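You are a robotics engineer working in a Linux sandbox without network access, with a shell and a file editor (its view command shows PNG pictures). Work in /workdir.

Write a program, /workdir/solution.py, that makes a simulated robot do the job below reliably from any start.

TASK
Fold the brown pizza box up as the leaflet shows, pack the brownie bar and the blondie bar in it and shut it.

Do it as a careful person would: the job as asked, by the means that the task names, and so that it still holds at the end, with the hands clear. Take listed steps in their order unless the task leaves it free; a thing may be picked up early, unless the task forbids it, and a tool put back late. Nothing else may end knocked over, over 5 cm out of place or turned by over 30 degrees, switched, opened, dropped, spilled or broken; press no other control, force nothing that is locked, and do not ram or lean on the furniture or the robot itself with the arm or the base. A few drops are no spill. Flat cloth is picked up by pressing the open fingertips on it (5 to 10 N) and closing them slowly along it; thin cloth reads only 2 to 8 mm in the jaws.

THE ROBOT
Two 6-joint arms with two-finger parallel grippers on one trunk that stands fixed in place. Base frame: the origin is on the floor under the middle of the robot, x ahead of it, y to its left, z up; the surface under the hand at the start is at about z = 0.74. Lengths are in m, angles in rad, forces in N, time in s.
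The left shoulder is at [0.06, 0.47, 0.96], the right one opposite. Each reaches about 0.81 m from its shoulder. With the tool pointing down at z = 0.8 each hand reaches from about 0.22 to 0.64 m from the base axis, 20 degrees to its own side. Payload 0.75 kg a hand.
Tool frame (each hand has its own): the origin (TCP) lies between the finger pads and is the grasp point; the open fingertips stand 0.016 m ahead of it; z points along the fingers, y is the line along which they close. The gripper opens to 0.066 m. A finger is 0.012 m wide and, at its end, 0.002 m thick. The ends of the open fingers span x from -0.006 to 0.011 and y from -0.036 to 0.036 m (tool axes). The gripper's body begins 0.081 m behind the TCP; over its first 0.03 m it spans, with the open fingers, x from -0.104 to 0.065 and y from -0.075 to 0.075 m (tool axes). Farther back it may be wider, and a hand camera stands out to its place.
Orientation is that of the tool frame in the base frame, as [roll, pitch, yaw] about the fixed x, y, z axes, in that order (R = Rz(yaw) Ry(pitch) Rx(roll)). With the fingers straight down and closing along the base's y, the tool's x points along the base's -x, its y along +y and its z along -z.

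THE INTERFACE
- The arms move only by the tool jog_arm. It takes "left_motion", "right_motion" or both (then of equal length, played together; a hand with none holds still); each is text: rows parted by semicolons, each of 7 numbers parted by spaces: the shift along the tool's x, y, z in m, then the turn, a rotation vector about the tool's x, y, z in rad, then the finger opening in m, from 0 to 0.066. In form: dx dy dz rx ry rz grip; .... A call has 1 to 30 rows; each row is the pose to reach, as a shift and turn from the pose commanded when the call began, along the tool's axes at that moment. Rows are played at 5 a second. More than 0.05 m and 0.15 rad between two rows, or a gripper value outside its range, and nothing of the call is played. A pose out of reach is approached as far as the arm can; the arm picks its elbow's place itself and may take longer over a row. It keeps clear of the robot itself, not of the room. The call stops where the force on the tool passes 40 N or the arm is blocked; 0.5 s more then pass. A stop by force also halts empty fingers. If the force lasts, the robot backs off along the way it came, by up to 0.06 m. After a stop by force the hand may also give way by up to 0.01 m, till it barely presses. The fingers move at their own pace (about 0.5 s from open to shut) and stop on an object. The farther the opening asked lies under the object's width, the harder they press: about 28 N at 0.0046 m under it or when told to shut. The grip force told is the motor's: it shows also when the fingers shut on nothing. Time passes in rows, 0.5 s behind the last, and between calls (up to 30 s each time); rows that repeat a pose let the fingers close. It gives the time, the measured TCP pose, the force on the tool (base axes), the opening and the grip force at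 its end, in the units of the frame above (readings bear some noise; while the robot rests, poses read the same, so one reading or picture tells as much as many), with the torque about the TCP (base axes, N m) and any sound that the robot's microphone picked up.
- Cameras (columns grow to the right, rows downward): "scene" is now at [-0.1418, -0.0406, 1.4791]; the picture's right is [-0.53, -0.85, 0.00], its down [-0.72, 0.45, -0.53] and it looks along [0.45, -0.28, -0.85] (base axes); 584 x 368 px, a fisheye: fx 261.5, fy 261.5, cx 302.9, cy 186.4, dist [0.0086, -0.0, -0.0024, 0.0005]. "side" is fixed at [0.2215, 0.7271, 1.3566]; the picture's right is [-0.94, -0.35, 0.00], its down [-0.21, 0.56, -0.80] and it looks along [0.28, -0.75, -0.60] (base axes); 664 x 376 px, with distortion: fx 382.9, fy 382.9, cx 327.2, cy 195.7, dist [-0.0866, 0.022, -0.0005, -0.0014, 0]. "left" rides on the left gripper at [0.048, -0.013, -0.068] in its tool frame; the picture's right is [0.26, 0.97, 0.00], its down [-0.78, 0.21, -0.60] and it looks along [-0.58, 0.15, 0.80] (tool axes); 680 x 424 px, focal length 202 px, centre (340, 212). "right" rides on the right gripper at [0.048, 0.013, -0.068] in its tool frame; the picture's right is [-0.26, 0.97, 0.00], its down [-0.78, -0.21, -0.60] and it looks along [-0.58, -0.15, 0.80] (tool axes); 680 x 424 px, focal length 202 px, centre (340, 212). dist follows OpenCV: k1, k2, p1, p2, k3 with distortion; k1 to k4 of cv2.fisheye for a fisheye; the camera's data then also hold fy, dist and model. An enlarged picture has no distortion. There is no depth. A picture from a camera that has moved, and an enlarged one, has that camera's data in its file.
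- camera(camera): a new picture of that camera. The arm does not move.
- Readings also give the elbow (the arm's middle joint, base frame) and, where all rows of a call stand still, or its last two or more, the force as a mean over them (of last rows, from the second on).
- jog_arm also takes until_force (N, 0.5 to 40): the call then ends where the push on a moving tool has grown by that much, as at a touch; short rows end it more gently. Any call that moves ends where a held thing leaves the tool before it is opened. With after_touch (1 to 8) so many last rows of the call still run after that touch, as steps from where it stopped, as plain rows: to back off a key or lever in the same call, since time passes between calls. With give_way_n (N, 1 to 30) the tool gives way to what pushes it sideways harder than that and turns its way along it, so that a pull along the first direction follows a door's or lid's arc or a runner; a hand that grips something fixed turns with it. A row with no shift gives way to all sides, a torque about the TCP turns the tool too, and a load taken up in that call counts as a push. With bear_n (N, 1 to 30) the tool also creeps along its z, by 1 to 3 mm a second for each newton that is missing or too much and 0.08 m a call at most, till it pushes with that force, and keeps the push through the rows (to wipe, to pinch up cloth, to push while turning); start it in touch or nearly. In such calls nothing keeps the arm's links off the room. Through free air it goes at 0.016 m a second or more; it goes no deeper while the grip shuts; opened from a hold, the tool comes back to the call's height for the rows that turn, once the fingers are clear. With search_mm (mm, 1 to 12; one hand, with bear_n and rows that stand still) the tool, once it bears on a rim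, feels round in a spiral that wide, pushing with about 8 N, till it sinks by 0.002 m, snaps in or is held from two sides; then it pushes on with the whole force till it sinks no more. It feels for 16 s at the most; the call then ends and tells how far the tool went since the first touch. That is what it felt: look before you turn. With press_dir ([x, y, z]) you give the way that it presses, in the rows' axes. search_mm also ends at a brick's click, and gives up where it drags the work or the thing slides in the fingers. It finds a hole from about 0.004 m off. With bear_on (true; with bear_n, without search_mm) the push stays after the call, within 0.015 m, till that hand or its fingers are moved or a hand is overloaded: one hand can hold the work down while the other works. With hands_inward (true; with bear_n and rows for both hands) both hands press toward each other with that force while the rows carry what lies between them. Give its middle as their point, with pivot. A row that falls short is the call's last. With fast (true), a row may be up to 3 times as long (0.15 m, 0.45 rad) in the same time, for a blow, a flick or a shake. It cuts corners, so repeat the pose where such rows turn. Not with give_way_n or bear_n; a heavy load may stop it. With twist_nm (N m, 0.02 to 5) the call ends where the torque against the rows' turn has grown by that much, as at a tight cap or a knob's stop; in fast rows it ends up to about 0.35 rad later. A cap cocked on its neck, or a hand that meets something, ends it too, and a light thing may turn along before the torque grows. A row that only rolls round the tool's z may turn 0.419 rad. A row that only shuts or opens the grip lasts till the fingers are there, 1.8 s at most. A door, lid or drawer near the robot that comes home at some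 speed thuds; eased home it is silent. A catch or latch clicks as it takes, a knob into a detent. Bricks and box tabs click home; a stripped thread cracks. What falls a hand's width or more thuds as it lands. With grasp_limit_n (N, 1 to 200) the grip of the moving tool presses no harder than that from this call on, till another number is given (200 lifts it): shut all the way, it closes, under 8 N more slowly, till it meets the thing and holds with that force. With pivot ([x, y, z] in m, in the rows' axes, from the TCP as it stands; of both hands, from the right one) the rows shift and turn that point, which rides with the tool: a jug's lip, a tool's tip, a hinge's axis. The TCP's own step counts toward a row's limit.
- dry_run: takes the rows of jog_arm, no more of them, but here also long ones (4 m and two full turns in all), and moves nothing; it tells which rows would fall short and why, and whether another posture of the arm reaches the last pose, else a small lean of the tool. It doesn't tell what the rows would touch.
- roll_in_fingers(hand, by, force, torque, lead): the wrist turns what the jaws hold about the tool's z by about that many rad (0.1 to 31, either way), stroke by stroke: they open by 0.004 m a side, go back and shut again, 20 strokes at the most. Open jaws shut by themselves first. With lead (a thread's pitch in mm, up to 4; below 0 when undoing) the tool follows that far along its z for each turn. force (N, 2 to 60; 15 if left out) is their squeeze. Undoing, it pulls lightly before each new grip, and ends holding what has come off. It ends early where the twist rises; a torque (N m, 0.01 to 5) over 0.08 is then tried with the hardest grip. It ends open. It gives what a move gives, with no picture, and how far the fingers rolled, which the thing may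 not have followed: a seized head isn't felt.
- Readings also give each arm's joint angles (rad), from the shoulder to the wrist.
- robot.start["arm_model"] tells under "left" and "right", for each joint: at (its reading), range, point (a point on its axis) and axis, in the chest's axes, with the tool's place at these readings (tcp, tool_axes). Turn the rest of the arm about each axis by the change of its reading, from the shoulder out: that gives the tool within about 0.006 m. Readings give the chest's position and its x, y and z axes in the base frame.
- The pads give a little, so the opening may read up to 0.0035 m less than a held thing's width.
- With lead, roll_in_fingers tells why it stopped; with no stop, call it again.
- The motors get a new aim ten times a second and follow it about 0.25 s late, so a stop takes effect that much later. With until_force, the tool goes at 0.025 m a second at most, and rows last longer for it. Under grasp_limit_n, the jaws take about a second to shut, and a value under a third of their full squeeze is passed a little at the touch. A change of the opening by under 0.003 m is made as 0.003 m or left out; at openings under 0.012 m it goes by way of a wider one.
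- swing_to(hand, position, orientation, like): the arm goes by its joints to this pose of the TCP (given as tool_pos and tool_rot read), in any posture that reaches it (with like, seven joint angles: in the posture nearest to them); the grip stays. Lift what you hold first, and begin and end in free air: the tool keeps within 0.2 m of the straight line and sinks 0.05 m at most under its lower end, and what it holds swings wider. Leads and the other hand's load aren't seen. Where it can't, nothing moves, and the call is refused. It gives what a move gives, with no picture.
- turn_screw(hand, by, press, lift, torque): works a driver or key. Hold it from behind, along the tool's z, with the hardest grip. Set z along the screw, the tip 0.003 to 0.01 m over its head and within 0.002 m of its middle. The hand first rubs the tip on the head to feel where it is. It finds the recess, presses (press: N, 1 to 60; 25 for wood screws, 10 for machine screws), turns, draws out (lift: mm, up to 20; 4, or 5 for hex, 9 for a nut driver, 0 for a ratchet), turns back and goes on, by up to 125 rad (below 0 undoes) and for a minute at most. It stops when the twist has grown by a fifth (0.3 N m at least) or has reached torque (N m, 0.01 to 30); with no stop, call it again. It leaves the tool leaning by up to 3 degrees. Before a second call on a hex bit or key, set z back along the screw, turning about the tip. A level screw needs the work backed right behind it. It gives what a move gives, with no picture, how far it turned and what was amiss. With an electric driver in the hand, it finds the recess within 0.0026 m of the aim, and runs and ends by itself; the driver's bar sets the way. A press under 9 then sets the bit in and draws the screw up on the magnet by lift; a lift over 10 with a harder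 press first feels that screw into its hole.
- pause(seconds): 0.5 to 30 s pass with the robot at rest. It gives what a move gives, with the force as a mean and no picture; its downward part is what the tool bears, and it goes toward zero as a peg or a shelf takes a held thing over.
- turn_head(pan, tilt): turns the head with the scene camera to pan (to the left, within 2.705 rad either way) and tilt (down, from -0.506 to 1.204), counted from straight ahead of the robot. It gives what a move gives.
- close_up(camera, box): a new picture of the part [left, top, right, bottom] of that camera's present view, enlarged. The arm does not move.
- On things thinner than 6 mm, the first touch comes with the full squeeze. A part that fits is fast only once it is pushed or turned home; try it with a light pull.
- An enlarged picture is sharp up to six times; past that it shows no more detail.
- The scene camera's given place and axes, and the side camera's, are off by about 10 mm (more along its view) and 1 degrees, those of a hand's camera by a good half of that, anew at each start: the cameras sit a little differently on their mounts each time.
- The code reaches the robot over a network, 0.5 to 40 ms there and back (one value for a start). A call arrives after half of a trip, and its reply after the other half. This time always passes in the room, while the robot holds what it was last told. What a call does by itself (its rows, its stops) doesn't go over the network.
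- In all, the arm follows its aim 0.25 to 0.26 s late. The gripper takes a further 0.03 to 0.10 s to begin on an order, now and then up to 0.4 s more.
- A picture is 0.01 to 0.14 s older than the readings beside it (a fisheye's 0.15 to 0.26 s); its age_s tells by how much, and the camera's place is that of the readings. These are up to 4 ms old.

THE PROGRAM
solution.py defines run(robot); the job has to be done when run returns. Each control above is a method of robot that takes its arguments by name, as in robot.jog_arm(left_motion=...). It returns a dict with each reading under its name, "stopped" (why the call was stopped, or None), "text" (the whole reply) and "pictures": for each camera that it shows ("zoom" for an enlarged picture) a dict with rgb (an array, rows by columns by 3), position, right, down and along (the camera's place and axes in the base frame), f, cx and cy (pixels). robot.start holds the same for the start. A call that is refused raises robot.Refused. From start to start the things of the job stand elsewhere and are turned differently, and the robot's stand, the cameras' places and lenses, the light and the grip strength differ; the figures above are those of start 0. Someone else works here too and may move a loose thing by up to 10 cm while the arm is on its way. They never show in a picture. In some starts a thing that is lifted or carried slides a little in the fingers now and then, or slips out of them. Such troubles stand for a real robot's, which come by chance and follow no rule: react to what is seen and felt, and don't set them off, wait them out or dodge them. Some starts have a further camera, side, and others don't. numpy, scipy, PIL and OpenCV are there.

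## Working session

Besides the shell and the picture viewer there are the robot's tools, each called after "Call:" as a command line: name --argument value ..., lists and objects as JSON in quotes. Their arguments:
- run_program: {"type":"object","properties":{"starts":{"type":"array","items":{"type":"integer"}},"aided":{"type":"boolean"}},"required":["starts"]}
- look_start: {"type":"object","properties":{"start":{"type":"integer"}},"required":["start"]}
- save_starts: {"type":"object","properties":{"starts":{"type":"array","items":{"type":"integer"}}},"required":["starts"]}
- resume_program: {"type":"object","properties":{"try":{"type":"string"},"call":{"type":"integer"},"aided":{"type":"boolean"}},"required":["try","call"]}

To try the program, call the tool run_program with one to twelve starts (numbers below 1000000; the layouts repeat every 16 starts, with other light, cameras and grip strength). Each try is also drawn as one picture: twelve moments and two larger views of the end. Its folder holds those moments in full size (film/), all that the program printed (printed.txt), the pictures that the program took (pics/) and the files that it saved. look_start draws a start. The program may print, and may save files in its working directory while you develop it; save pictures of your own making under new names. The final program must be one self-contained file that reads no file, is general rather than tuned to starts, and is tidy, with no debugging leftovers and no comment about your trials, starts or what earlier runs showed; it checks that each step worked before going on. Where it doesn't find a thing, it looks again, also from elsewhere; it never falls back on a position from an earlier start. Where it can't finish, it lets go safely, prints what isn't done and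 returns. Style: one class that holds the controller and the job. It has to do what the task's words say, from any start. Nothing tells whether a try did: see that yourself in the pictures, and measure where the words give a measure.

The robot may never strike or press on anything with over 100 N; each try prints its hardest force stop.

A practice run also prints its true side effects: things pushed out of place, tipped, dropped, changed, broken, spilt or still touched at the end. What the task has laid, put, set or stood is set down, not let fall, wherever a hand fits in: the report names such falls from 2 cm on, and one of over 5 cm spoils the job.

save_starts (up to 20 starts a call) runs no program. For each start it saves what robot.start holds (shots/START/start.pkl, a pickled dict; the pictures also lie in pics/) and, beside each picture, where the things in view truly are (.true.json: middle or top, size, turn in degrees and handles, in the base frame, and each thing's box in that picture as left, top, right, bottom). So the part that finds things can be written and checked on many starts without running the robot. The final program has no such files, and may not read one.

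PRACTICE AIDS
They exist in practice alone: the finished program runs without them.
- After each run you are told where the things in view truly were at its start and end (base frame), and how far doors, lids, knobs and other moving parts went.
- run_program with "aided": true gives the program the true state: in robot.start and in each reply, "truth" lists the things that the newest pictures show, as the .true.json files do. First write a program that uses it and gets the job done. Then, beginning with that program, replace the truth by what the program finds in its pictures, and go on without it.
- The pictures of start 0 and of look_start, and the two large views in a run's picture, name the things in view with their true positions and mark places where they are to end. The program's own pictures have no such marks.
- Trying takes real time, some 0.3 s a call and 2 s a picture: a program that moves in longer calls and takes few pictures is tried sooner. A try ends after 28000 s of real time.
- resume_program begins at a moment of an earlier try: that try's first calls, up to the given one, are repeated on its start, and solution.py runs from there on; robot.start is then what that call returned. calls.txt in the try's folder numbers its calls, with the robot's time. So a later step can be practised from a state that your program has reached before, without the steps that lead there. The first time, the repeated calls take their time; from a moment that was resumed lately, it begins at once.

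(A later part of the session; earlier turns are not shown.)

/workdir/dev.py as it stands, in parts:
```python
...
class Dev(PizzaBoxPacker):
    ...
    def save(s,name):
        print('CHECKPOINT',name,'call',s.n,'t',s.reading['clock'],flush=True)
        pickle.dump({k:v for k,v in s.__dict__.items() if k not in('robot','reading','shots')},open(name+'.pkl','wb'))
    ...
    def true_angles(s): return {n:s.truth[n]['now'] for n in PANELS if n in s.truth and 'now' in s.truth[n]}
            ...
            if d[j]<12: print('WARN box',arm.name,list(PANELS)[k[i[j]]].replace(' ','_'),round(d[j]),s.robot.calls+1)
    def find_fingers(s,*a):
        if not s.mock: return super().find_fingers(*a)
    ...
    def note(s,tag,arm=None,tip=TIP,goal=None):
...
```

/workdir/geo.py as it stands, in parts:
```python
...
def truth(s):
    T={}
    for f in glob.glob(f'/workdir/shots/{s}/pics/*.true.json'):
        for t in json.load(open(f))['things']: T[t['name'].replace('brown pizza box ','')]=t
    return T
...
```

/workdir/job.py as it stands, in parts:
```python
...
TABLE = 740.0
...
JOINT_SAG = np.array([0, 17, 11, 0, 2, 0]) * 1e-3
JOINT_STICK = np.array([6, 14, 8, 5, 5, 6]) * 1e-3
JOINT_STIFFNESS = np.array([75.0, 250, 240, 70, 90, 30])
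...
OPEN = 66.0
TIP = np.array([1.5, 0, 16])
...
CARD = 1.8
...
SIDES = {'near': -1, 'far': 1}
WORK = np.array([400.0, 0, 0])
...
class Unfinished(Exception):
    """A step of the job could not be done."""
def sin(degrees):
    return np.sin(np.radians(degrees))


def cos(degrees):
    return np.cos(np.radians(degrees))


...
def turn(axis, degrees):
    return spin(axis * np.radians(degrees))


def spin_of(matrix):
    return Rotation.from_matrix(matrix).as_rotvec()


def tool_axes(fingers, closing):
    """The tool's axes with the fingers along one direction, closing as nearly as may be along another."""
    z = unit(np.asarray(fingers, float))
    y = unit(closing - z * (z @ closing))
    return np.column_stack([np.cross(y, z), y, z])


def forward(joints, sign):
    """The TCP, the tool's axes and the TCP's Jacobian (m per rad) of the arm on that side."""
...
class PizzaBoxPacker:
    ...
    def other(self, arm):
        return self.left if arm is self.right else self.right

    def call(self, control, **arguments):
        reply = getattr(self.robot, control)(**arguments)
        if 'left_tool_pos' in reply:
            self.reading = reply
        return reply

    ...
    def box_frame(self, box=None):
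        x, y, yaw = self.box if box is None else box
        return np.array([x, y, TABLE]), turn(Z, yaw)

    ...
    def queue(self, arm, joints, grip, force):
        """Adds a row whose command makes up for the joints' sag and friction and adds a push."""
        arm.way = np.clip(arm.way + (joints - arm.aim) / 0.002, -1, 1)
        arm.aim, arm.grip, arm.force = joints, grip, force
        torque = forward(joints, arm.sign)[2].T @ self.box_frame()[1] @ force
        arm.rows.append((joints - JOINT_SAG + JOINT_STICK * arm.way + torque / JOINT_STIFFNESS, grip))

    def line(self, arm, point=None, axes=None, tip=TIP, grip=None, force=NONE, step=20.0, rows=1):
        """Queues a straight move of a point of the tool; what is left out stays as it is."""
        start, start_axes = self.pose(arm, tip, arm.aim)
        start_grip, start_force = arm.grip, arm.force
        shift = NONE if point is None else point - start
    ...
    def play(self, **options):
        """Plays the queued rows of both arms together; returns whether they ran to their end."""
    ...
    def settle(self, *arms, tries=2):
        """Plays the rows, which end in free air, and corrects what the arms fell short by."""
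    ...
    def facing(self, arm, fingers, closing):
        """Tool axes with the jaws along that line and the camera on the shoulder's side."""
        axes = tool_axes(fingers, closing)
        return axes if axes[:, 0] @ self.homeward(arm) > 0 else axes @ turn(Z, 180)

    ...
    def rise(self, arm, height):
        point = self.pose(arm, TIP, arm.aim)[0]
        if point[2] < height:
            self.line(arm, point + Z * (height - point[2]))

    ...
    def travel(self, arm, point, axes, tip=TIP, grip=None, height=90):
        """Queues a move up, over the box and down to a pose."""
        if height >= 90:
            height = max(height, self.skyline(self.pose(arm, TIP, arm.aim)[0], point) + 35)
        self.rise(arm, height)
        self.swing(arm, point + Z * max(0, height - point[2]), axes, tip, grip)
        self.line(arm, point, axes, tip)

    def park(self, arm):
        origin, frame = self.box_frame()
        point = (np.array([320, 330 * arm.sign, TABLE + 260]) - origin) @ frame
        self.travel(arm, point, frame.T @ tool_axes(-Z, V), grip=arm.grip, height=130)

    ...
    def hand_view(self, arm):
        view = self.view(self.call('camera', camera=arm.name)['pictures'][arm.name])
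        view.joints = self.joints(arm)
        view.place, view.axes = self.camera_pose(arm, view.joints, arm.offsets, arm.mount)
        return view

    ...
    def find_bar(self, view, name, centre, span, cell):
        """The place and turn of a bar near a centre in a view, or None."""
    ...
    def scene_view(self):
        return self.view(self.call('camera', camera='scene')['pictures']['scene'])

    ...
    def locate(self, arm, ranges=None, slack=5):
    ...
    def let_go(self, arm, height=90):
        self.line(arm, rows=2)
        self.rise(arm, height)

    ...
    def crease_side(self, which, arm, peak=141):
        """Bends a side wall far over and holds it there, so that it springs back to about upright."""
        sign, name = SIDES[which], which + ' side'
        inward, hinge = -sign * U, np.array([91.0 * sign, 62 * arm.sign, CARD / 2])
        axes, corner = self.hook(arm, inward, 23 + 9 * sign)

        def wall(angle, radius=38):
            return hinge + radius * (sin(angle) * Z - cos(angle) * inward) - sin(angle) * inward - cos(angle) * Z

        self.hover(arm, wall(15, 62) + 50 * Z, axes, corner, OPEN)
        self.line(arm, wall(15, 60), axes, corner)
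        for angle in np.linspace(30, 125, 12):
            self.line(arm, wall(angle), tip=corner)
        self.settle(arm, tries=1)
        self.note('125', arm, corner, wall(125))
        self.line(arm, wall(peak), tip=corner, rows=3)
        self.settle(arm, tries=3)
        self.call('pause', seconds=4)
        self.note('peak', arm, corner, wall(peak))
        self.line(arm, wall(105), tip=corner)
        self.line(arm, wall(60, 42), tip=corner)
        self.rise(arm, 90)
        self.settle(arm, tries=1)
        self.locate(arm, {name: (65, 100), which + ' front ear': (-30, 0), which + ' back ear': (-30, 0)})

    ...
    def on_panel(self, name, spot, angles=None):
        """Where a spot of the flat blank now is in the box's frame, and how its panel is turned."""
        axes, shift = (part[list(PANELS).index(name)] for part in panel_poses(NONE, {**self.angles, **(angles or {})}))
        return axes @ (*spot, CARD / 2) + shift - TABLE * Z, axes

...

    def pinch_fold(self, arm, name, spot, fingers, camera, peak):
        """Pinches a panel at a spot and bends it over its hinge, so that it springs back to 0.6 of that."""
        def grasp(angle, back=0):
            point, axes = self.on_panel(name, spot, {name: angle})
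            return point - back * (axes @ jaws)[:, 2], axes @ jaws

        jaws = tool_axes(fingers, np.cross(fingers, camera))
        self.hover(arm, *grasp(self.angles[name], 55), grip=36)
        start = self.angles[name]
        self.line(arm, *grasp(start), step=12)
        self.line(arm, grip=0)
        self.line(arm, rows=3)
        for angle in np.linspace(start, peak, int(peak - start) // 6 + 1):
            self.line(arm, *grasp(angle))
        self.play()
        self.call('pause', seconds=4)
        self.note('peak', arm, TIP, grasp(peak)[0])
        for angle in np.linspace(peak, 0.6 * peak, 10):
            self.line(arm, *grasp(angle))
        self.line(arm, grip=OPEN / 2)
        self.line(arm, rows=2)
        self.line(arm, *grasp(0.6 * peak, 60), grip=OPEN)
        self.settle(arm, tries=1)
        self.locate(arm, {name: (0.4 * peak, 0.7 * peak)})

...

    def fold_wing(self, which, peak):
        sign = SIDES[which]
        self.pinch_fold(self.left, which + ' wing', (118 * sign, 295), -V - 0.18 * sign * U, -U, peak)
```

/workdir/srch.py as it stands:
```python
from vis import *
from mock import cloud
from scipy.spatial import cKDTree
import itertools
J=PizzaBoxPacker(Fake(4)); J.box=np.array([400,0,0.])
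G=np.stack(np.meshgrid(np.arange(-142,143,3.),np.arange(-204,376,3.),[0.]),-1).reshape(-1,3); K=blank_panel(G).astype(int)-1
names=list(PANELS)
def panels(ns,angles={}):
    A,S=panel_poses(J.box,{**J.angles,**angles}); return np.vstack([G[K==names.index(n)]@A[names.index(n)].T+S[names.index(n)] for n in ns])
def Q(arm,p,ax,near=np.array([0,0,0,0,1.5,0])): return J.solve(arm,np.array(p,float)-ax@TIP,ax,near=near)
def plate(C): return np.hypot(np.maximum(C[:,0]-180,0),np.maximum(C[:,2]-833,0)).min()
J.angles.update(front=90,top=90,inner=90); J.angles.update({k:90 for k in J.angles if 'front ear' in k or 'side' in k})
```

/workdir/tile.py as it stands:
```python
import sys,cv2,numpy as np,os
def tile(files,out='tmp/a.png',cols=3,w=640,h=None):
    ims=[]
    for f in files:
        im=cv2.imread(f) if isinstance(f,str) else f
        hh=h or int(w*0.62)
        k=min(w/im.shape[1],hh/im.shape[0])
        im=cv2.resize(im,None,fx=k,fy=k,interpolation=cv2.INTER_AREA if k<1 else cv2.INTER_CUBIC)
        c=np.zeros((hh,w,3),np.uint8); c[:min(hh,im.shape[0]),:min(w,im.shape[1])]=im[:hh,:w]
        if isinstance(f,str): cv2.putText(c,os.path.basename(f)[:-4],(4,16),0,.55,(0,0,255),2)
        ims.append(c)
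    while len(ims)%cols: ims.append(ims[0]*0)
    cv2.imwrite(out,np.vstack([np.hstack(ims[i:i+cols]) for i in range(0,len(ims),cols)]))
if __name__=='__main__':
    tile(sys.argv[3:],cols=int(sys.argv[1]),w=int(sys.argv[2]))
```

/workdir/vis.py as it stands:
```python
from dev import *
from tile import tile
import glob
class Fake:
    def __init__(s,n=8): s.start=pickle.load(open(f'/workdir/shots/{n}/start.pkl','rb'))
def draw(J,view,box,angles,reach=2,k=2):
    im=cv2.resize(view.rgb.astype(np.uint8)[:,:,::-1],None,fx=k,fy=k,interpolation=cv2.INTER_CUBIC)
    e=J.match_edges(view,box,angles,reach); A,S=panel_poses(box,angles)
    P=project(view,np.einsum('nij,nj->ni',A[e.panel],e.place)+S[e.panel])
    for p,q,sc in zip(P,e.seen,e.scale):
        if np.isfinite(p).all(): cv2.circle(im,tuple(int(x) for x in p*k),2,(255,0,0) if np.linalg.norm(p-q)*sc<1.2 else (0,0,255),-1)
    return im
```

```bash
cd /workdir; cat >> job.py <<'E'

    def fold_flap(self, peak):
        self.pinch_fold(self.left, 'flap', (0, 355), -V, -U, peak)

    # --------------------------------------------------------------- packing

    def limit_grip(self, arm, newtons):
        self.play()
        self.line(arm)
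        self.play(grasp_limit_n=newtons)

    def in_box(self, place):
        """A place and turn on the table as a point and axes in the box's frame."""
        origin, frame = self.box_frame()
        return (np.array([*place[:2], TABLE]) - origin) @ frame, turn(Z, place[2] - self.box[2])

    def spot_bar(self, name):
        """Finds a bar with the scene camera."""
        for pan, tilt in ((None, None), (-0.35, 0.95), (0.35, 0.95), (0.05, 0.95)):
            if pan is not None:
                for arm in self.arms:
                    self.park(arm)
                self.play()
                self.call('turn_head', pan=pan, tilt=tilt)
            self.call('pause', seconds=0.5)
            place = self.find_bar(self.scene_view(), name, WORK, 600, 4)
            if place is not None:
                return place
        raise Unfinished(f'the {name} bar is nowhere to be seen')

    def plan_grasp(self, place):
        """The arm, the bar's place turned to point away from it, and the tool's axes in the bar's frame
        for the most upright grasp within reach."""
        leans = sorted(((along, aside) for along in (0, 9, 18, 26) for aside in (0, 6, 12)), key=lambda lean: lean[0] + 4 * lean[1])
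        for along, aside in leans:
            for arm in (self.right, self.left):
                away = (place[:2] - (60, 470 * arm.sign)) @ turn(Z, place[2])[:2, :2]
                flip = np.sign(away[0])
                grasp = tool_axes((sin(along), sin(aside) * np.sign(away[1]) * flip, -cos(along)), V)
                if np.linalg.norm(away * flip - 215.7 * grasp[:2, 2]) < 588:
                    return arm, place + (0, 0, 90 - 90 * flip), grasp
        raise Unfinished('a bar is out of reach')

    def holds_bar(self, arm):
        return 43 < 1000 * self.reading[arm.name + '_grip_width'] < 57

    def pick_bar(self, name):
        """Grips a bar gently across its middle and lifts it; returns the arm and its grasp."""
        place, height, arm = self.spot_bar(name), 80, None
        for _ in range(12):
            last = arm
            arm, place, grasp = self.plan_grasp(place)
            if last and last is not arm:
                self.park(last)
                self.play()
            point, axes = self.in_box(place)
            self.travel(arm, point + height * Z, axes @ grasp, grip=OPEN, height=height if last is arm else 90)
            self.settle(arm)
            seen = self.find_bar(self.hand_view(arm), name, place, 180, 1.5)
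            if seen is None:
                self.park(arm)
                self.play()
                place, height, arm = self.spot_bar(name), 80, None
                continue
            change = seen - place
            change[2] = (change[2] + 90) % 180 - 90
            place = place + change
            if np.linalg.norm(change) > (40 if height > 40 else 10):
                height = 80
            elif height > 40:
                height = 38
            else:
                point, axes = self.in_box(place)
                self.line(arm, point + 30 * Z, axes @ grasp)
                self.line(arm, point + 8 * Z, step=8)
                self.settle(arm)
                self.limit_grip(arm, 4)
                self.line(arm, grip=0)
                self.line(arm, rows=6)
                self.play()
                self.note(f"gripped {self.reading[arm.name + '_grip_width']} {self.reading[arm.name + '_grip_force']}", arm, TIP, point)
                if self.holds_bar(arm):
                    self.line(arm, point + 30 * Z, step=6)
                    self.play()
                if self.holds_bar(arm):
                    return arm, grasp
                self.line(arm, grip=OPEN, rows=3)
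                height = 80
        raise Unfinished(f'the {name} bar could not be picked up')

    def put_bar(self, arm, grasp, point, axes):
        """Sets the held bar down; returns whether it stayed in the fingers till then."""
        self.travel(arm, point + 68 * Z, axes @ grasp, height=70)
        self.settle(arm, tries=1)
        held = self.holds_bar(arm)
        if held:
            self.line(arm, point + 20 * Z, step=12)
            self.settle(arm, tries=1)
            self.line(arm, point + 6 * Z, step=4)
            self.line(arm, rows=2)
            self.play()
            self.note('down', arm, TIP, point)
        self.line(arm, grip=61, rows=4)
        self.line(arm, rows=2)
        self.rise(arm, 85)
        self.limit_grip(arm, 200)
        return held

    def pack(self, name, v):
        arm, grasp = self.pick_bar(name)
        self.put_bar(arm, grasp, np.array([0, v, CARD]), np.eye(3))
        self.line(arm, grip=OPEN)
        self.settle(arm, tries=1)
        self.locate(arm)
        seen = self.find_bar(self.hand_view(arm), name, self.box, 150, 1.5)
        self.note(f'packed {None if seen is None else self.in_box(seen)[0]}')
        self.park(arm)
        self.play()
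E
cat > solution.py <<'E'
import sys; sys.path.insert(0,'/workdir')
from dev import *
def run(robot):
    J=Dev(robot,'036_start4/wings')
    if J.mock: J.angles.update({'back':30,'lid':7,'flap':-4,'near wing':79,'far wing':79})
    else: J.angles.update(J.true_angles())
    J.fold_flap(115)
    J.note('flap'); J.save('flap')
    J.park(J.left); J.let_go(J.right); J.park(J.right); J.play()
    J.pack('brownie',43)
    J.pack('blondie',-29)
    J.note('done'); J.save('packed')
    for k in ('brownie bar','blondie bar'): print(J.truth[k])
E
python3 - <<'E'
s=open('/workdir/dev.py').read()
s=s.replace('''    def find_fingers(s,*a):''','''    def find_bar(s,view,name,*a):
        t=s.truth.get(name+' bar'); tr=t and np.array([*np.array(t['centre'][:2])*1000,t['yaw']])
        if s.mock: return tr
        p=super().find_bar(view,name,*a)
        if t and p is not None: print('   true-seen',tr-p)
        return p
    def holds_bar(s,arm): return s.mock or super().holds_bar(arm)
    def find_fingers(s,*a):''')
open('/workdir/dev.py','w').write(s)
E
python3 mock.py 4
```

```text
time 36 calls 20Traceback (most recent call last):
  File "/workdir/mock.py", line 53, in <module>
    with contextlib.redirect_stdout(f): runpy.run_path('/workdir/solution.py')['run'](m)
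                                        ~~~~~~~~~~~~~~~~~~~~~~~~~~~~~~~~~~~~~~~~~~~~~^^^
  File "/workdir/solution.py", line 10, in run
    J.pack('brownie',43)
    ~~~~~~^^^^^^^^^^^^^^
  File "/workdir/job.py", line 1093, in pack
    self.put_bar(arm, grasp, np.array([0, v, CARD]), np.eye(3))
    ~~~~~~~~~~~~^^^^^^^^^^^^^^^^^^^^^^^^^^^^^^^^^^^^^^^^^^^^^^^
  File "/workdir/job.py", line 1075, in put_bar
    self.travel(arm, point + 68 * Z, axes @ grasp, height=70)
    ~~~~~~~~~~~^^^^^^^^^^^^^^^^^^^^^^^^^^^^^^^^^^^^^^^^^^^^^^
  File "/workdir/job.py", line 361, in travel
    self.swing(arm, point + Z * max(0, height - point[2]), axes, tip, grip)
    ~~~~~~~~~~^^^^^^^^^^^^^^^^^^^^^^^^^^^^^^^^^^^^^^^^^^^^^^^^^^^^^^^^^^^^^
  File "/workdir/job.py", line 287, in swing
    goal = self.solve(arm, point - axes @ tip, axes, near=np.array([0, 0, 0, 0, 1.5, 0]))
  File "/workdir/job.py", line 260, in solve
    raise Unfinished(f'a pose is out of reach {arm.name} {point} {joints}')
job.Unfinished: a pose is out of reach right [ 1.5 43.  86. ] [1.  1.3 0.2 0.  1.7 1.1]
```

```bash
cd /workdir; python3 - <<'E'
s=open('job.py').read()
a=s.index('    def plan_grasp'); b=s.index('    def holds_bar')
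s=s[:a]+'''    def plan_grasp(self, place, goal):
        """The arm, the bar's place turned to point away from it, and the tool's axes in the bar's frame
        for the most upright grasp that reaches both the bar and its goal."""
        leans = [(along, aside) for along in (0, 9, 18, 22, 26) for aside in (0, 6, 12)]
        for along, aside in sorted(leans, key=lambda lean: lean[0] + 5 * lean[1]):
            for arm in (self.right, self.left):
                away, beyond = ((spot[:2] - (60, 470 * arm.sign)) @ turn(Z, spot[2])[:2, :2] for spot in (place, goal))
                flip = np.sign(away[0])
                grasp = tool_axes((sin(along), sin(aside) * np.sign(beyond[1]), -cos(along)), V)
                if np.linalg.norm([away * flip, beyond] - 215.7 * grasp[:2, 2], axis=1).max() < 589:
                    return arm, place + (0, 0, 90 - 90 * flip), grasp
        raise Unfinished('a bar is out of reach')

'''+s[b:]
s=s.replace("def pick_bar(self, name):","def pick_bar(self, name, goal):").replace("self.plan_grasp(place)","self.plan_grasp(place, goal)")
s=s.replace('''        arm, grasp = self.pick_bar(name)
        self.put_bar(arm, grasp, np.array([0, v, CARD]), np.eye(3))
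''','''        goal = self.box + turn(Z, self.box[2]) @ (0, v, 0)
        arm, grasp = self.pick_bar(name, goal)
        self.put_bar(arm, grasp, np.array([0, v, CARD]), np.eye(3))
''')
open('job.py','w').write(s)
E
python3 mock.py 4
```

```text
WARN posture right [ 1.1  1.1  0.4 -0.1  1.6  1.1] 29
time 79 calls 51
```

Call:
resume_program --try "036_start4" --call 208 --aided true

```text
start 4: the program ran to its end; ended at 620 s after 59 calls; force stops 0; side effects: none; picture: runs/037_start4/film.png
truly, at the start (base frame, m): brown pizza box middle [0.343, -0.025, 0.741], turned -17.0 degrees; brownie bar middle [0.293, -0.313, 0.75], turned 20.0 degrees; brown pizza box inside top [0.343, -0.024, 0.742], turned -17.0 degrees; blondie bar middle [0.483, -0.318, 0.75], turned -19.0 degrees; brown pizza box left side middle [0.231, 0.009, 0.741], turned to 0.0 degrees (shut 90.0, open 0.0); brown pizza box front wall middle [0.308, -0.14, 0.741], turned to -0.0 degrees (shut 90.0, open 0.0); brown pizza box left front ear middle [0.196, -0.107, 0.741], turned to -0.0 degrees (shut 90.0, open 0.0); brown pizza box wall top middle [0.3, -0.168, 0.741], turned to -0.0 degrees (shut 90.0, open 0.0); brown pizza box back wall middle [0.378, 0.091, 0.741], turned to -0.0 degrees (shut 90.0, open 0.0); brown pizza box left back ear middle [0.266, 0.124, 0.741], turned to 0.0 degrees (shut 90.0, open 0.0); brown pizza box inner wall middle [0.291, -0.194, 0.741], turned to -0.0 degrees (shut 90.0, open 0.0); brown pizza box right side middle [0.455, -0.059, 0.741], turned to 0.0 degrees (shut 90.0, open 0.0); brown pizza box right front ear middle [0.419, -0.175, 0.741], turned to -0.0 degrees (shut 90.0, open 0.0); brown pizza box right back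 ear middle [0.489, 0.056, 0.741], turned to 0.0 degrees (shut 90.0, open 0.0); brown pizza box lid middle [0.412, 0.203, 0.741], turned to 0.0 degrees (shut 90.0, open 0.0); brown pizza box left lid wing middle [0.309, 0.238, 0.741], turned to 0.0 degrees (shut 90.0, open 0.0)
truly, at the end (base frame, m): brown pizza box middle [0.381, -0.002, 0.741], turned -2.0 degrees; brownie bar middle [0.383, 0.047, 0.752], turned -2.0 degrees; brown pizza box inside top [0.381, -0.001, 0.742], turned -2.0 degrees; blondie bar middle [0.378, -0.033, 0.752], turned -2.0 degrees; brown pizza box lid flap middle [0.389, 0.287, 0.887], turned to 64.4 degrees (shut 90.0, open 0.0); brown pizza box left lid wing middle [0.295, 0.209, 0.833], turned to 78.7 degrees (shut 90.0, open 0.0); brown pizza box lid middle [0.387, 0.215, 0.814], turned to 9.3 degrees (shut 90.0, open 0.0); brown pizza box right lid wing middle [0.478, 0.204, 0.833], turned to 78.6 degrees (shut 90.0, open 0.0); brown pizza box wall top middle [0.378, -0.095, 0.793], turned to 88.8 degrees (shut 90.0, open 0.0); brown pizza box left back ear middle [0.32, 0.093, 0.767], turned to 86.4 degrees (shut 90.0, open 0.0); brown pizza box front wall middle [0.378, -0.097, 0.767], turned to 89.5 degrees (shut 90.0, open 0.0); brown pizza box back wall middle [0.384, 0.116, 0.752], turned to 24.8 degrees (shut 90.0, open 0.0); brown pizza box inner wall middle [0.379, -0.092, 0.767], turned to 90.4 degrees (shut 90.0, open 0.0); brown pizza box right back ear middle [0.447, 0.09, 0.767], turned to 86.7 degrees (shut 90.0, open 0.0); brown pizza box left side middle [0.29, 0.0, 0.767], turned to 90.1 degrees (shut 90.0, open 0.0); brown pizza box right side middle [0.472, -0.005, 0.767], turned to 89.7 degrees (shut 90.0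, open 0.0)
truly, parts that move: brown pizza box left side turns from 90 (shut) to 0 (open) degrees: 0 at the start, 0 to 90.5 on the way, 90.1 at the end; brown pizza box front wall turns from 90 (shut) to 0 (open) degrees: -0 at the start, -0 to 89.5 on the way, 89.5 at the end; brown pizza box left front ear turns from 90 (shut) to 0 (open) degrees: -0 at the start, -0 to 89.6 on the way, 89.6 at the end; brown pizza box wall top turns from 90 (shut) to 0 (open) degrees: -0 at the start, -0 to 89.1 on the way, 88.8 at the end; brown pizza box back wall turns from 90 (shut) to 0 (open) degrees: -0 at the start, -0 to 89.1 on the way, 24.8 at the end; brown pizza box left back ear turns from 90 (shut) to 0 (open) degrees: 0 at the start, 0 to 89.6 on the way, 86.4 at the end; brown pizza box inner wall turns from 90 (shut) to 0 (open) degrees: -0 at the start, -0 to 90.4 on the way, 90.4 at the end; brown pizza box right side turns from 90 (shut) to 0 (open) degrees: 0 at the start, 0 to 89.8 on the way, 89.7 at the end
  fit#210 186/277  dbox [ 1.7  0.7 -1.2] true-fit [-6.8  1.1 -0.1] front:88/90 back:28/29 FW:80/79 NW:78/79
peak err [-1.2 -0.9  0.5] front=90 top=89 inner=90 back=29 lid=15 flap=113 FS=90 FFE=90 FBE=87 FW=79 NS=90 NFE=90 NBE=86 NW=79 BOX [-7.2  1.  -0.1]
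  fit#214 192/231  dbox [-6.7  3.7 -0.3] true-fit [-0.5 -2.7  0.2] back:28/25 lid:6/10 flap:70/64 FS:89/90 FW:79/79 NS:94/90
flap back=25 lid=10 flap=64 BOX [-0.4 -2.4  0.2]
CHECKPOINT flap call 214 t 538.2
brownie 0.93 [ 296. -324.   18.] 
   true-seen [-3. 11.  2.]
brownie 0.88 [ 296.  -316.5   18. ] 
   true-seen [-3.   3.5  2. ]
brownie 0.95 [ 296.  -316.5   19.5] 
   true-seen [-3.   3.5  0.5]
gripped 0.0453 2.9 err [-1.1 -0.9  7.3] 
down err [ 0.2 -0.5  7.1] 
  fit#234 136/157  dbox [ 3.1 -5.3 -0.1] true-fit [-3.5  2.9  0.3] front:86/90 top:85/89 inner:87/90 back:25/25 lid:5/9 flap:70/64 FS:91/90 FBE:84/87 NS:94/90 NFE:88/90 NBE:83/86
brownie 0.95 [389.4  41.7   0. ]  BOX [-3.9  4.3  0.3]
   true-seen [-6.4  5.3 -2. ]
packed [ 2.8 48.1  0. ] 
blondie 0.87 [ 488. -332.  -22.] 
   true-seen [-5. 14.  3.]
blondie 0.89 [ 485.  -320.   -19.5] 
   true-seen [-2.   2.   0.5]
blondie 0.48 [ 530. -275.  -12.] 
blondie 0.90 [ 532. -288.  -10.] 
   true-seen [-3. 18. -1.]
blondie 0.87 [ 532. -273.  -12.] 
   true-seen [-3.  3.  1.]
blondie 0.90 [ 533.5 -273.   -10.5] 
   true-seen [-4.5  3.  -0.5]
gripped 0.0496 3.7 err [-1.1 -1.9  5.9] 
down err [-0.7 -0.4  6.5] 
  fit#265 175/221  dbox [ 1.7 -0.2 -0. ] true-fit [-5.6  4.5  0.3] front:90/90 top:84/89 inner:83/90 back:23/25 lid:5/9 flap:70/64 FBE:86/87 NS:94/90 NBE:85/86
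blondie 0.83 [383.7 -36.5  -1.5]  BOX [-5.7  4.5  0.3]
   true-seen [-5.7  3.5 -0.5]
packed [ -1.9 -30.1   0. ] 
done 
CHECKPOINT packed call 267 t 620.3
{'name': 'brownie bar', 'centre': [0.383, 0.047, 0.752], 'size': [0.121, 0.051, 0.02], 'yaw': -2.0, 'tilt': 0, 'foot_top_z': [0.742, 0.762]}
{'name': 'blondie bar', 'centre': [0.378, -0.033, 0.752], 'size': [0.121, 0.051, 0.02], 'yaw': -2.0, 'tilt': 0, 'foot_top_z': [0.742, 0.762]}
```

```bash
cd /workdir
cat > solution.py <<'E'
import sys; sys.path.insert(0,'/workdir')
from dev import *
def run(robot):
    J=Dev(robot,'037_start4/packed'); s=J; arm=J.left
    if not J.mock: J.angles.update(J.true_angles())
    def behind(along,back,lid):
        p,ax=s.on_panel('lid',(0,146.7+along),{'back':back,'lid':lid}); return p-2*ax[:,2]
    axes=s.facing(arm,-V*sin(55)-Z*cos(55),U)
    fold=behind(182,s.angles['back'],s.angles['lid'])
    s.travel(arm,fold+40*V+30*Z,axes,grip=0,height=200)
    s.line(arm,fold+10*V-30*Z)
    # right hand watches
    r=s.right
    s.travel(r,np.array([0,-150,120.]),s.facing(r,V*0.45-Z,U),grip=OPEN)
    s.settle(arm,r,tries=1); s.locate(r)
    s.line(arm,fold-15*V-20*Z)
    for i,(a,b,l) in enumerate(((168,40,10),(168,50,12),(165,60,16),(160,70,22),(100,76,26),(50,84,30),(52,89,34),(55,91,38),(57,91,42),(60,91,46),(62,91,50),(65,91,55),(67,91,60))):
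        s.line(arm,behind(a,b,l),step=10)
        if i in (1,3,5) or i>6:
            s.play(); s.note(f'{a} {b} {l}',arm,TIP,behind(a,b,l))
            if J.mock: J.angles.update(back=b,lid=l)
            if i in (5,8,10,12): s.hand_view(r)
        if i==5: s.save('upright')
E
python3 mock.py 4
```

```text
WARN box left flap 1 4
WARN box left lid 4 5
time 20 calls 15
```

Call:
resume_program --try "037_start4" --call 267 --aided true

```text
start 4: the program ran to its end; ended at 641 s after 15 calls; force stops 0; side effects: bake box lid is still touched; picture: runs/038_start4/film.png
truly, at the start (base frame, m): brown pizza box middle [0.343, -0.025, 0.741], turned -17.0 degrees; brownie bar middle [0.293, -0.313, 0.75], turned 20.0 degrees; brown pizza box inside top [0.343, -0.024, 0.742], turned -17.0 degrees; blondie bar middle [0.483, -0.318, 0.75], turned -19.0 degrees; brown pizza box left side middle [0.231, 0.009, 0.741], turned to 0.0 degrees (shut 90.0, open 0.0); brown pizza box front wall middle [0.308, -0.14, 0.741], turned to -0.0 degrees (shut 90.0, open 0.0); brown pizza box left front ear middle [0.196, -0.107, 0.741], turned to -0.0 degrees (shut 90.0, open 0.0); brown pizza box wall top middle [0.3, -0.168, 0.741], turned to -0.0 degrees (shut 90.0, open 0.0); brown pizza box back wall middle [0.378, 0.091, 0.741], turned to -0.0 degrees (shut 90.0, open 0.0); brown pizza box left back ear middle [0.266, 0.124, 0.741], turned to 0.0 degrees (shut 90.0, open 0.0); brown pizza box inner wall middle [0.291, -0.194, 0.741], turned to -0.0 degrees (shut 90.0, open 0.0); brown pizza box right side middle [0.455, -0.059, 0.741], turned to 0.0 degrees (shut 90.0, open 0.0); brown pizza box right front ear middle [0.419, -0.175, 0.741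], turned to -0.0 degrees (shut 90.0, open 0.0); brown pizza box right back ear middle [0.489, 0.056, 0.741], turned to 0.0 degrees (shut 90.0, open 0.0); brown pizza box lid middle [0.412, 0.203, 0.741], turned to 0.0 degrees (shut 90.0, open 0.0); brown pizza box left lid wing middle [0.309, 0.238, 0.741], turned to 0.0 degrees (shut 90.0, open 0.0)
truly, at the end (base frame, m): brown pizza box middle [0.382, -0.03, 0.741], turned -2.0 degrees; brownie bar middle [0.385, 0.019, 0.752], turned -3.0 degrees; brown pizza box inside top [0.382, -0.029, 0.742], turned -2.0 degrees; blondie bar middle [0.379, -0.06, 0.752], turned -3.0 degrees; brown pizza box lid middle [0.384, 0.009, 0.866], turned to 36.3 degrees (shut 90.0, open 0.0); brown pizza box back wall middle [0.386, 0.064, 0.767], turned to 90.5 degrees (shut 90.0, open 0.0); brown pizza box wall top middle [0.378, -0.123, 0.793], turned to 88.8 degrees (shut 90.0, open 0.0); brown pizza box left back ear middle [0.323, 0.065, 0.767], turned to 90.0 degrees (shut 90.0, open 0.0); brown pizza box right back ear middle [0.449, 0.059, 0.767], turned to 90.1 degrees (shut 90.0, open 0.0); brown pizza box left lid wing middle [0.291, -0.005, 0.857], turned to 78.6 degrees (shut 90.0, open 0.0); brown pizza box lid flap middle [0.38, -0.066, 0.934], turned to 64.3 degrees (shut 90.0, open 0.0); brown pizza box right lid wing middle [0.474, -0.013, 0.857], turned to 78.6 degrees (shut 90.0, open 0.0); brown pizza box front wall middle [0.378, -0.125, 0.767], turned to 89.5 degrees (shut 90.0, open 0.0); brown pizza box inner wall middle [0.378, -0.12, 0.768], turned to 90.4 degrees (shut 90.0, open 0.0); brown pizza box left side middle [0.291, -0.026, 0.767], turned to 90.1 degrees (shut 90.0, open 0.0); brown pizza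 box right side middle [0.473, -0.034, 0.767], turned to 89.7 degrees (shut 90.0, open 0.0)
truly, parts that move: brown pizza box left side turns from 90 (shut) to 0 (open) degrees: 0 at the start, 0 to 90.2 on the way, 90.1 at the end; brown pizza box front wall turns from 90 (shut) to 0 (open) degrees: -0 at the start, -0 to 89.5 on the way, 89.5 at the end; brown pizza box left front ear turns from 90 (shut) to 0 (open) degrees: -0 at the start, -0 to -0 on the way, -0 at the end; brown pizza box wall top turns from 90 (shut) to 0 (open) degrees: -0 at the start, -0 to 88.9 on the way, 88.8 at the end; brown pizza box back wall turns from 90 (shut) to 0 (open) degrees: -0 at the start, -0 to 90.5 on the way, 90.5 at the end; brown pizza box left back ear turns from 90 (shut) to 0 (open) degrees: 0 at the start, 0 to 90 on the way, 90 at the end; brown pizza box inner wall turns from 90 (shut) to 0 (open) degrees: -0 at the start, -0 to 90.4 on the way, 90.4 at the end; brown pizza box right side turns from 90 (shut) to 0 (open) degrees: 0 at the start, 0 to 89.7 on the way, 89.7 at the end
  fit#269 334/409  dbox [-1.4  3.6 -0.1] true-fit [-4.3  0.9  0.4] front:88/90 back:26/25 lid:8/9 FS:91/90 FBE:86/87 FW:80/79 NS:92/90 NBE:85/86
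168 50 12 err [-0.7  1.3  4.5] front=90 top=89 inner=90 back=48 lid=14 flap=64 FS=90 FFE=90 FBE=87 FW=79 NS=90 NFE=90 NBE=88 NW=79 BOX [-3.8 -0.1  0.4]
160 70 22 err [-1.3  0.3  3.3] back=71 lid=21
50 84 30 err [-2.9  1.3  1.1] back=87 FBE=89 NBE=90
CHECKPOINT upright call 273 t 636.0
55 91 38 err [-1.3  0.9  2.9] back=90 lid=27 BOX [ -4.8 -10.1   0.4]
57 91 42 err [-1.2  1.4  2.2] lid=31
60 91 46 err [-0.6  1.   2.5]  BOX [ -3.8 -15.1   0.4]
62 91 50 err [-0.1  1.4  2.9] lid=34 BOX [ -3.8 -17.1   0.4]
65 91 55 err [0.1 0.4 4.5] lid=36 BOX [ -3.8 -22.1   0.4]
67 91 60 err [ 1.8 -0.4  8.2]  BOX [ -2.8 -28.1  -0.2]
```

```bash
cd /workdir; ls runs/038_start4/pics | tail -8; python3 tile.py 2 700 $(ls runs/038_start4/pics/*.png | tail -4)
```

```text
333_right.json
333_right.png
336_right.json
336_right.png
339_right.json
339_right.png
342_right.json
342_right.png
```

View /workdir/tmp/a.png

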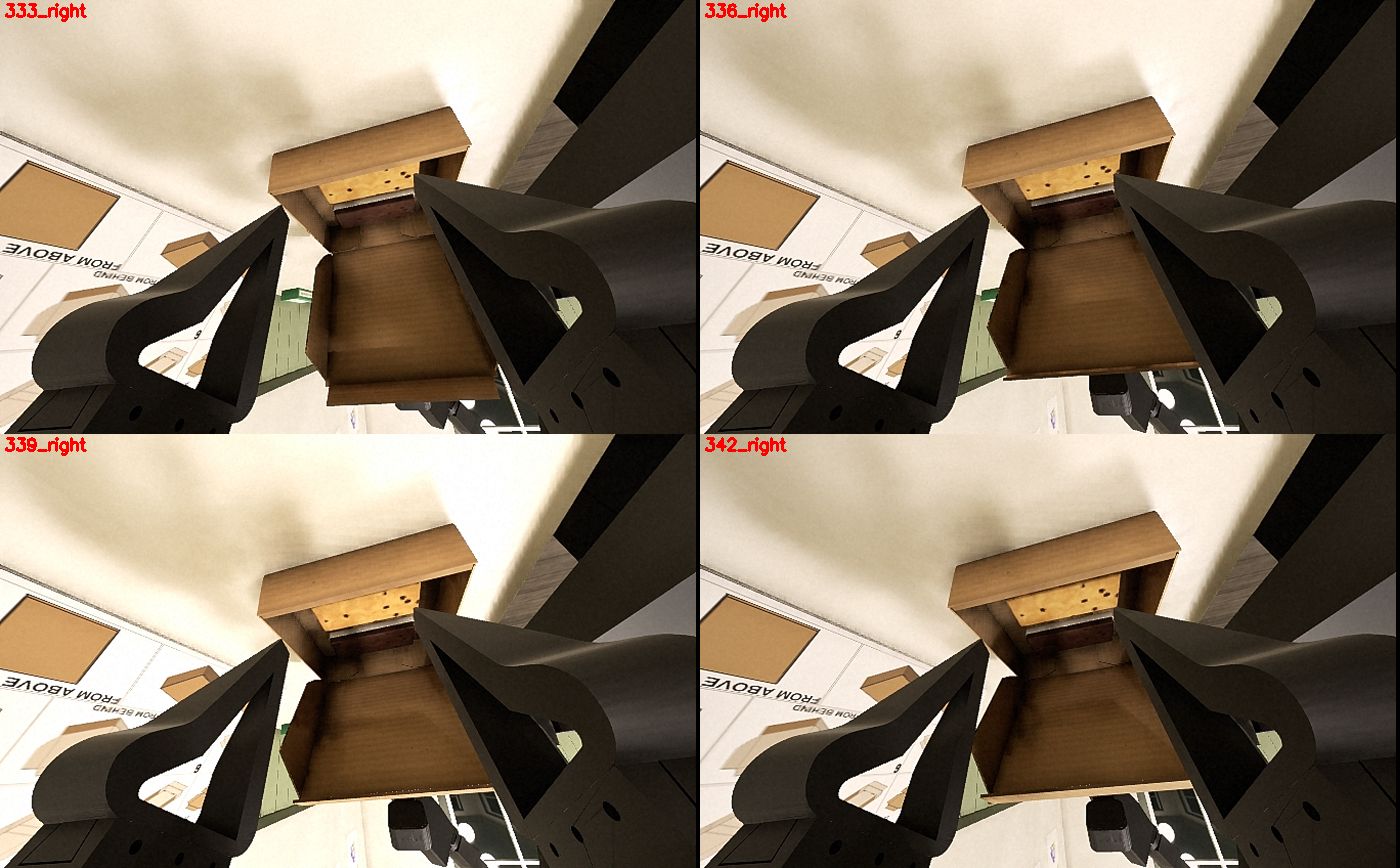

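```bash
cd /workdir
python3 - <<'E'
s=open('/workdir/job.py').read()
s=s.replace("def pinch_fold(self, arm, name, spot, fingers, camera, peak):","def pinch_fold(self, arm, name, spot, fingers, camera, peak, seconds=4):")
s=s.replace("""        self.call('pause', seconds=4)
        self.note('peak', arm, TIP, grasp(peak)[0])""","""        self.call('pause', seconds=seconds)
        self.note('peak', arm, TIP, grasp(peak)[0])""")
s=s.replace("""    def fold_wing(self, which, peak):
        sign = SIDES[which]
        self.pinch_fold(self.left, which + ' wing', (118 * sign, 295), -V - 0.18 * sign * U, -U, peak)""","""    def fold_wing(self, which, peak, seconds=4):
        sign = SIDES[which]
        self.pinch_fold(self.left, which + ' wing', (125 * sign, 298), -V - 0.36 * sign * U, -U, peak, seconds)""")
open('/workdir/job.py','w').write(s)
E
cat > solution.py <<'E'
import sys; sys.path.insert(0,'/workdir')
from dev import *
def run(robot):
    J=Dev(robot,'036_start4/back')
    if J.mock: J.angles.update(back=30,lid=10,flap=5)
    J.fold_wing('near',153,4); J.note('near')
    J.fold_wing('far',153,12); J.note('far'); J.save('wings')
    if J.mock: J.angles.update({'back':30,'lid':7,'flap':-4,'near wing':88,'far wing':88})
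    J.fold_flap(115)
    J.note('flap'); J.save('flap')
    J.park(J.left); J.let_go(J.right); J.park(J.right); J.play()
    J.pack('brownie',43)
    J.pack('blondie',-29)
    J.note('done'); J.save('packed')
E
python3 mock.py 4
```

```text
WARN box left flap 6 3
WARN box left flap 9 6
time 15 calls 6Traceback (most recent call last):
  File "/workdir/mock.py", line 53, in <module>
    with contextlib.redirect_stdout(f): runpy.run_path('/workdir/solution.py')['run'](m)
                                        ~~~~~~~~~~~~~~~~~~~~~~~~~~~~~~~~~~~~~~~~~~~~~^^^
  File "/workdir/solution.py", line 6, in run
    J.fold_wing('near',153,4); J.note('near')
    ~~~~~~~~~~~^^^^^^^^^^^^^^
  File "/workdir/job.py", line 982, in fold_wing
    self.pinch_fold(self.left, which + ' wing', (125 * sign, 298), -V - 0.36 * sign * U, -U, peak, seconds)
    ~~~~~~~~~~~~~~~^^^^^^^^^^^^^^^^^^^^^^^^^^^^^^^^^^^^^^^^^^^^^^^^^^^^^^^^^^^^^^^^^^^^^^^^^^^^^^^^^^^^^^^^
  File "/workdir/job.py", line 825, in pinch_fold
    self.settle(arm, tries=1)
    ~~~~~~~~~~~^^^^^^^^^^^^^^
  File "/workdir/job.py", line 325, in settle
    self.play()
    ~~~~~~~~~^^
  File "/workdir/job.py", line 311, in play
    if self.call('jog_arm', **motions, **options)['stopped']:
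       ~~~~~~~~~^^^^^^^^^^^^^^^^^^^^^^^^^^^^^^^^^
  File "/workdir/dev.py", line 26, in call
    s.n+=1; r=super().call(control,**a); s.absorb(r)
              ~~~~~~~~~~~~^^^^^^^^^^^^^
  File "/workdir/job.py", line 234, in call
    reply = getattr(self.robot, control)(**arguments)
  File "/workdir/mock.py", line 30, in jog_arm
    assert np.linalg.norm(x[:3]-pr[:3])<.05 and np.linalg.norm(spin_of(spin(pr[3:6]).T@spin(x[3:6])))<.15,'row too long'
           ^^^^^^^^^^^^^^^^^^^^^^^^^^^^^^^^^^^^^^^^^^^^^^^^^^^^^^^^^^^^^^^^^^^^^^^^^^^^^^^^^^^^^^^^^^^^^^
AssertionError: row too long
```

```bash
cd /workdir; cat > t11.py <<'E'
from srch import *
J.angles.update({'back':30,'lid':10,'near back ear':86,'far back ear':86})
np.set_printoptions(precision=2)
for box in ((380,0,0),(405,0,0),(395,0,6)):
  J.box=np.array(box,float); print(box)
  for which,sign in SIDES.items():
   for g in (.18,.36):
    for cam in (-1,1):
      f=-V-g*sign*U; jaws=tool_axes(f,np.cross(f,cam*U)); near=np.array([0,0,0,0,1.5,0]); out=[]
      try:
        for a in (0,20,40,60,90,120,153):
          p,ax=J.on_panel(which+' wing',(125*sign,298),{which+' wing':a}); near=Q(J.left,p,ax@jaws,near); out.append(near[3:])
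        print(which,g,cam,*np.array(out).T)
      except Unfinished as e: print(which,g,cam,'X',*np.array(out).T)
E
python3 t11.py
```

```text
(380, 0, 0)
near 0.18 -1 [1.65 1.51 1.3  1.13 0.99 0.96 1.  ] [0.73 0.64 0.62 0.66 0.78 0.91 1.02] [-1.06 -0.48  0.11  0.64  1.25  1.73  2.16]
near 0.18 1 [1.66 1.51 1.3  1.13 0.99 0.96 1.  ] [0.72 0.63 0.61 0.65 0.78 0.91 1.03] [ 2.07  2.67 -3.02 -2.49 -1.88 -1.41 -0.97]
near 0.36 -1 [2.1  1.79 1.16 0.81 0.7  0.74 0.84] [0.63 0.39 0.37 0.5  0.76 0.98 1.15] [-1.36 -0.6   0.4   1.06  1.6   1.96  2.31]
near 0.36 1 [-1.02 -1.34 -1.99 -2.35 -2.45 -2.41 -2.3 ] [-0.62 -0.38 -0.36 -0.5  -0.76 -0.98 -1.15] [-1.38 -0.6   0.42  1.08  1.61  1.97  2.31]
far 0.18 -1 [0.92 0.87 0.83 0.81 0.83 0.94 1.16] [1.32 1.29 1.23 1.15 1.   0.86 0.79] [-0.37 -0.64 -0.94 -1.25 -1.78 -2.41  3.04]
far 0.18 1 [0.92 0.87 0.83 0.81 0.83 0.94 1.15] [1.31 1.28 1.23 1.15 1.   0.87 0.8 ] [ 2.77  2.49  2.2   1.88  1.35  0.72 -0.1 ]
far 0.36 -1 [0.86 0.76 0.68 0.63 0.6  0.74 1.23] [1.53 1.49 1.4  1.26 1.   0.73 0.57] [-0.28 -0.54 -0.81 -1.09 -1.57 -2.19  3.03]
far 0.36 1 [0.86 0.76 0.68 0.63 0.61 0.74 1.23] [1.52 1.48 1.39 1.26 1.   0.73 0.58] [ 2.85  2.6   2.33  2.04  1.56  0.94 -0.11]
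(405, 0, 0)
near 0.18 -1 [1.6  1.46 1.27 1.11 0.97 0.94 0.98] [0.75 0.67 0.65 0.69 0.81 0.94 1.05] [-1.04 -0.47  0.1   0.62  1.25  1.74  2.19]
near 0.18 1 [1.61 1.47 1.27 1.1  0.97 0.94 0.98] [0.74 0.66 0.64 0.69 0.81 0.94 1.05] [ 2.1   2.67 -3.03 -2.5  -1.88 -1.4  -0.95]
near 0.36 -1 [2.01 1.72 1.17 0.82 0.69 0.72 0.82] [0.65 0.44 0.41 0.53 0.79 1.01 1.19] [-1.33 -0.59  0.33  1.    1.57  1.96  2.33]
near 0.36 1 [-1.11 -1.41 -1.98 -2.33 -2.46 -2.42 -2.32] [-0.65 -0.43 -0.4  -0.53 -0.79 -1.01 -1.19] [-1.34 -0.59  0.35  1.02  1.58  1.97  2.33]
far 0.18 -1 X [0.9  0.85 0.81 0.79 0.8  0.91] [1.36 1.34 1.28 1.2  1.04 0.9 ] [-0.31 -0.59 -0.89 -1.22 -1.76 -2.38]
far 0.18 1 [0.9  0.85 0.81 0.79 0.81 0.91 1.11] [1.36 1.33 1.28 1.19 1.04 0.9  0.82] [ 2.82  2.54  2.24  1.91  1.38  0.75 -0.05]
far 0.36 -1 X [0.85 0.76 0.67 0.61 0.59 0.72] [1.59 1.55 1.46 1.32 1.05 0.77] [-0.22 -0.48 -0.77 -1.07 -1.55 -2.17]
far 0.36 1 [0.85 0.76 0.68 0.61 0.59 0.72 1.17] [1.58 1.54 1.45 1.31 1.05 0.77 0.6 ] [ 2.91  2.65  2.37  2.07  1.58  0.96 -0.07]
(395, 0, 6)
near 0.18 -1 [1.95 1.74 1.44 1.2  1.05 1.03 1.09] [0.6  0.48 0.46 0.52 0.66 0.81 0.93] [-1.12 -0.49  0.18  0.75  1.35  1.79  2.19]
near 0.18 1 [-1.17 -1.39 -1.71 -1.95 -2.1  -2.11 -2.05] [-0.59 -0.47 -0.45 -0.51 -0.66 -0.81 -0.93] [-1.13 -0.49  0.19  0.77  1.37  1.8   2.2 ]
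near 0.36 -1 [-0.54 -0.83  1.06  0.69  0.68  0.78  0.91] [-0.52 -0.22  0.2   0.39  0.66  0.89  1.06] [1.58 2.26 0.7  1.36 1.76 2.05 2.34]
near 0.36 1 [-0.51 -0.78 -2.12 -2.47 -2.46 -2.37 -2.23] [-0.52 -0.21 -0.19 -0.38 -0.66 -0.89 -1.06] [-1.59 -0.91  0.75  1.38  1.77  2.06  2.35]
far 0.18 -1 [0.97 0.91 0.87 0.85 0.87 0.99 1.25] [1.22 1.19 1.13 1.06 0.91 0.77 0.7 ] [-0.39 -0.65 -0.93 -1.24 -1.75 -2.38  3.04]
far 0.18 1 [0.97 0.91 0.87 0.85 0.87 0.99 1.24] [1.21 1.18 1.13 1.05 0.91 0.77 0.7 ] [ 2.75  2.48  2.2   1.89  1.38  0.75 -0.1 ]
far 0.36 -1 [ 0.9   0.8   0.72  0.65  0.62  0.74 -1.81] [ 1.42  1.38  1.3   1.17  0.92  0.64 -0.47] [-0.31 -0.54 -0.79 -1.06 -1.5  -2.1  -0.11]
far 0.36 1 [0.9  0.8  0.72 0.65 0.62 0.75 1.32] [1.42 1.37 1.29 1.17 0.92 0.64 0.48] [ 2.82  2.59  2.34  2.08  1.63  1.03 -0.11]
```

```bash
cd /workdir; python3 - <<'E'
s=open('/workdir/job.py').read()
a=s.index('    def fold_wing('); b=s.index('    def fold_flap(')
s=s[:a]+'''    def fold_wing(self, which):
        sign = SIDES[which]
        self.pinch_fold(self.left, which + ' wing', (118 * sign, 292), -V - 0.1 * sign * U, -U, 128, 1)

    def squeeze_wing(self, which, peak):
        """Sweeps a raised wing over with one finger and squeezes it toward the lid, which lies on the other."""
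        arm, sign, name = self.left, SIDES[which], which + ' wing'
        gap = 45 * sin(peak) + CARD

        def jaws(u, upper, lower, back=0):
            point, axes = self.on_panel('lid', (u * sign, 280 + back))
            return dict(point=point + (upper + lower) / 2 * axes[:, 2], axes=axes @ tool_axes(-V, -Z), grip=upper - lower)

        outside = 112 + 36 * cos(self.angles[name])
        self.line(arm, **jaws(outside, 31, -14, 80))
        self.line(arm, **jaws(outside, 31, -14), step=12)
        for place in ((75, 32, -8), (60, 29, -3), (87.6 + 45 * cos(peak), gap - 1, -1)):
            self.line(arm, **jaws(*place), step=5)
        self.settle(arm, tries=1)
        self.call('pause', seconds=4)
        self.note(f"squeezed {self.reading['left_grip_width']}", arm, TIP, jaws(*place)['point'])
        self.line(arm, **jaws(65, 33, -8), step=6)
        self.line(arm, **jaws(108, 33, -14), step=8)
        self.line(arm, **jaws(108, 33, -14, 80))
        self.line(arm, **jaws(50, 85, 19, 110))
        self.settle(arm, tries=1)
        self.locate(arm, {name: (65, 105)})

'''+s[b:]
s=s.replace('''        torque = forward(joints, arm.sign)[2].T @ self.box_frame()[1] @ force
        arm.rows.append((joints - JOINT_SAG + JOINT_STICK * arm.way + torque / JOINT_STIFFNESS, grip))
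''','''        torque = forward(joints, arm.sign)[2].T @ self.box_frame()[1] @ force
        last = arm.rows[-1][0] if arm.rows else arm.sent
        command = joints - JOINT_SAG + JOINT_STICK * arm.way + torque / JOINT_STIFFNESS
        (start, start_axes, _), (end, end_axes, _) = forward(last, arm.sign), forward(command, arm.sign)
        rows = 1 + int(max(np.linalg.norm(end - start) / 44, np.linalg.norm(spin_of(start_axes.T @ end_axes)) / 0.146))
        arm.rows += [(row, grip) for row in np.linspace(last, command, rows + 1)[1:]]
''')
open('/workdir/job.py','w').write(s)
E
cat > solution.py <<'E'
import sys; sys.path.insert(0,'/workdir')
from dev import *
def run(robot):
    J=Dev(robot,'036_start4/back')
    if J.mock: J.angles.update(back=30,lid=10,flap=5)
    J.fold_wing('near'); J.squeeze_wing('near',154); J.note('near')
    J.fold_wing('far'); J.squeeze_wing('far',158); J.note('far'); J.save('wings')
    if J.mock: J.angles.update({'back':30,'lid':7,'flap':-4,'near wing':88,'far wing':88})
    J.fold_flap(115)
    J.note('flap'); J.save('flap')
    J.park(J.left); J.let_go(J.right); J.park(J.right); J.play()
    J.pack('brownie',43)
    J.pack('blondie',-29)
    J.note('done'); J.save('packed')
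E
python3 mock.py 4
```

```text
WARN box left flap 5 8
WARN box left flap 5 11
WARN box left flap 11 15
WARN box left flap 5 18
WARN box left flap 4 20
WARN box left flap 9 23
WARN posture right [ 0.7  0.1  2.6 -0.6  0.2  0.9] 37
WARN plate 12 37
WARN posture right [ 0.7  0.1  2.6 -0.5  0.2  0.9] 38
WARN posture right [ 0.7  0.2  2.6 -1.5  0.1  1.8] 40
FAST JOINT right [ 0.   0.  -0.  -0.3 -0.   0.3] 40
WARN plate 4 40
WARN posture right [ 0.7  0.2  2.6 -1.4  0.1  1.8] 41
WARN posture right [ 0.7  0.2  2.6 -1.4  0.1  1.8] 42
time 141 calls 75
```

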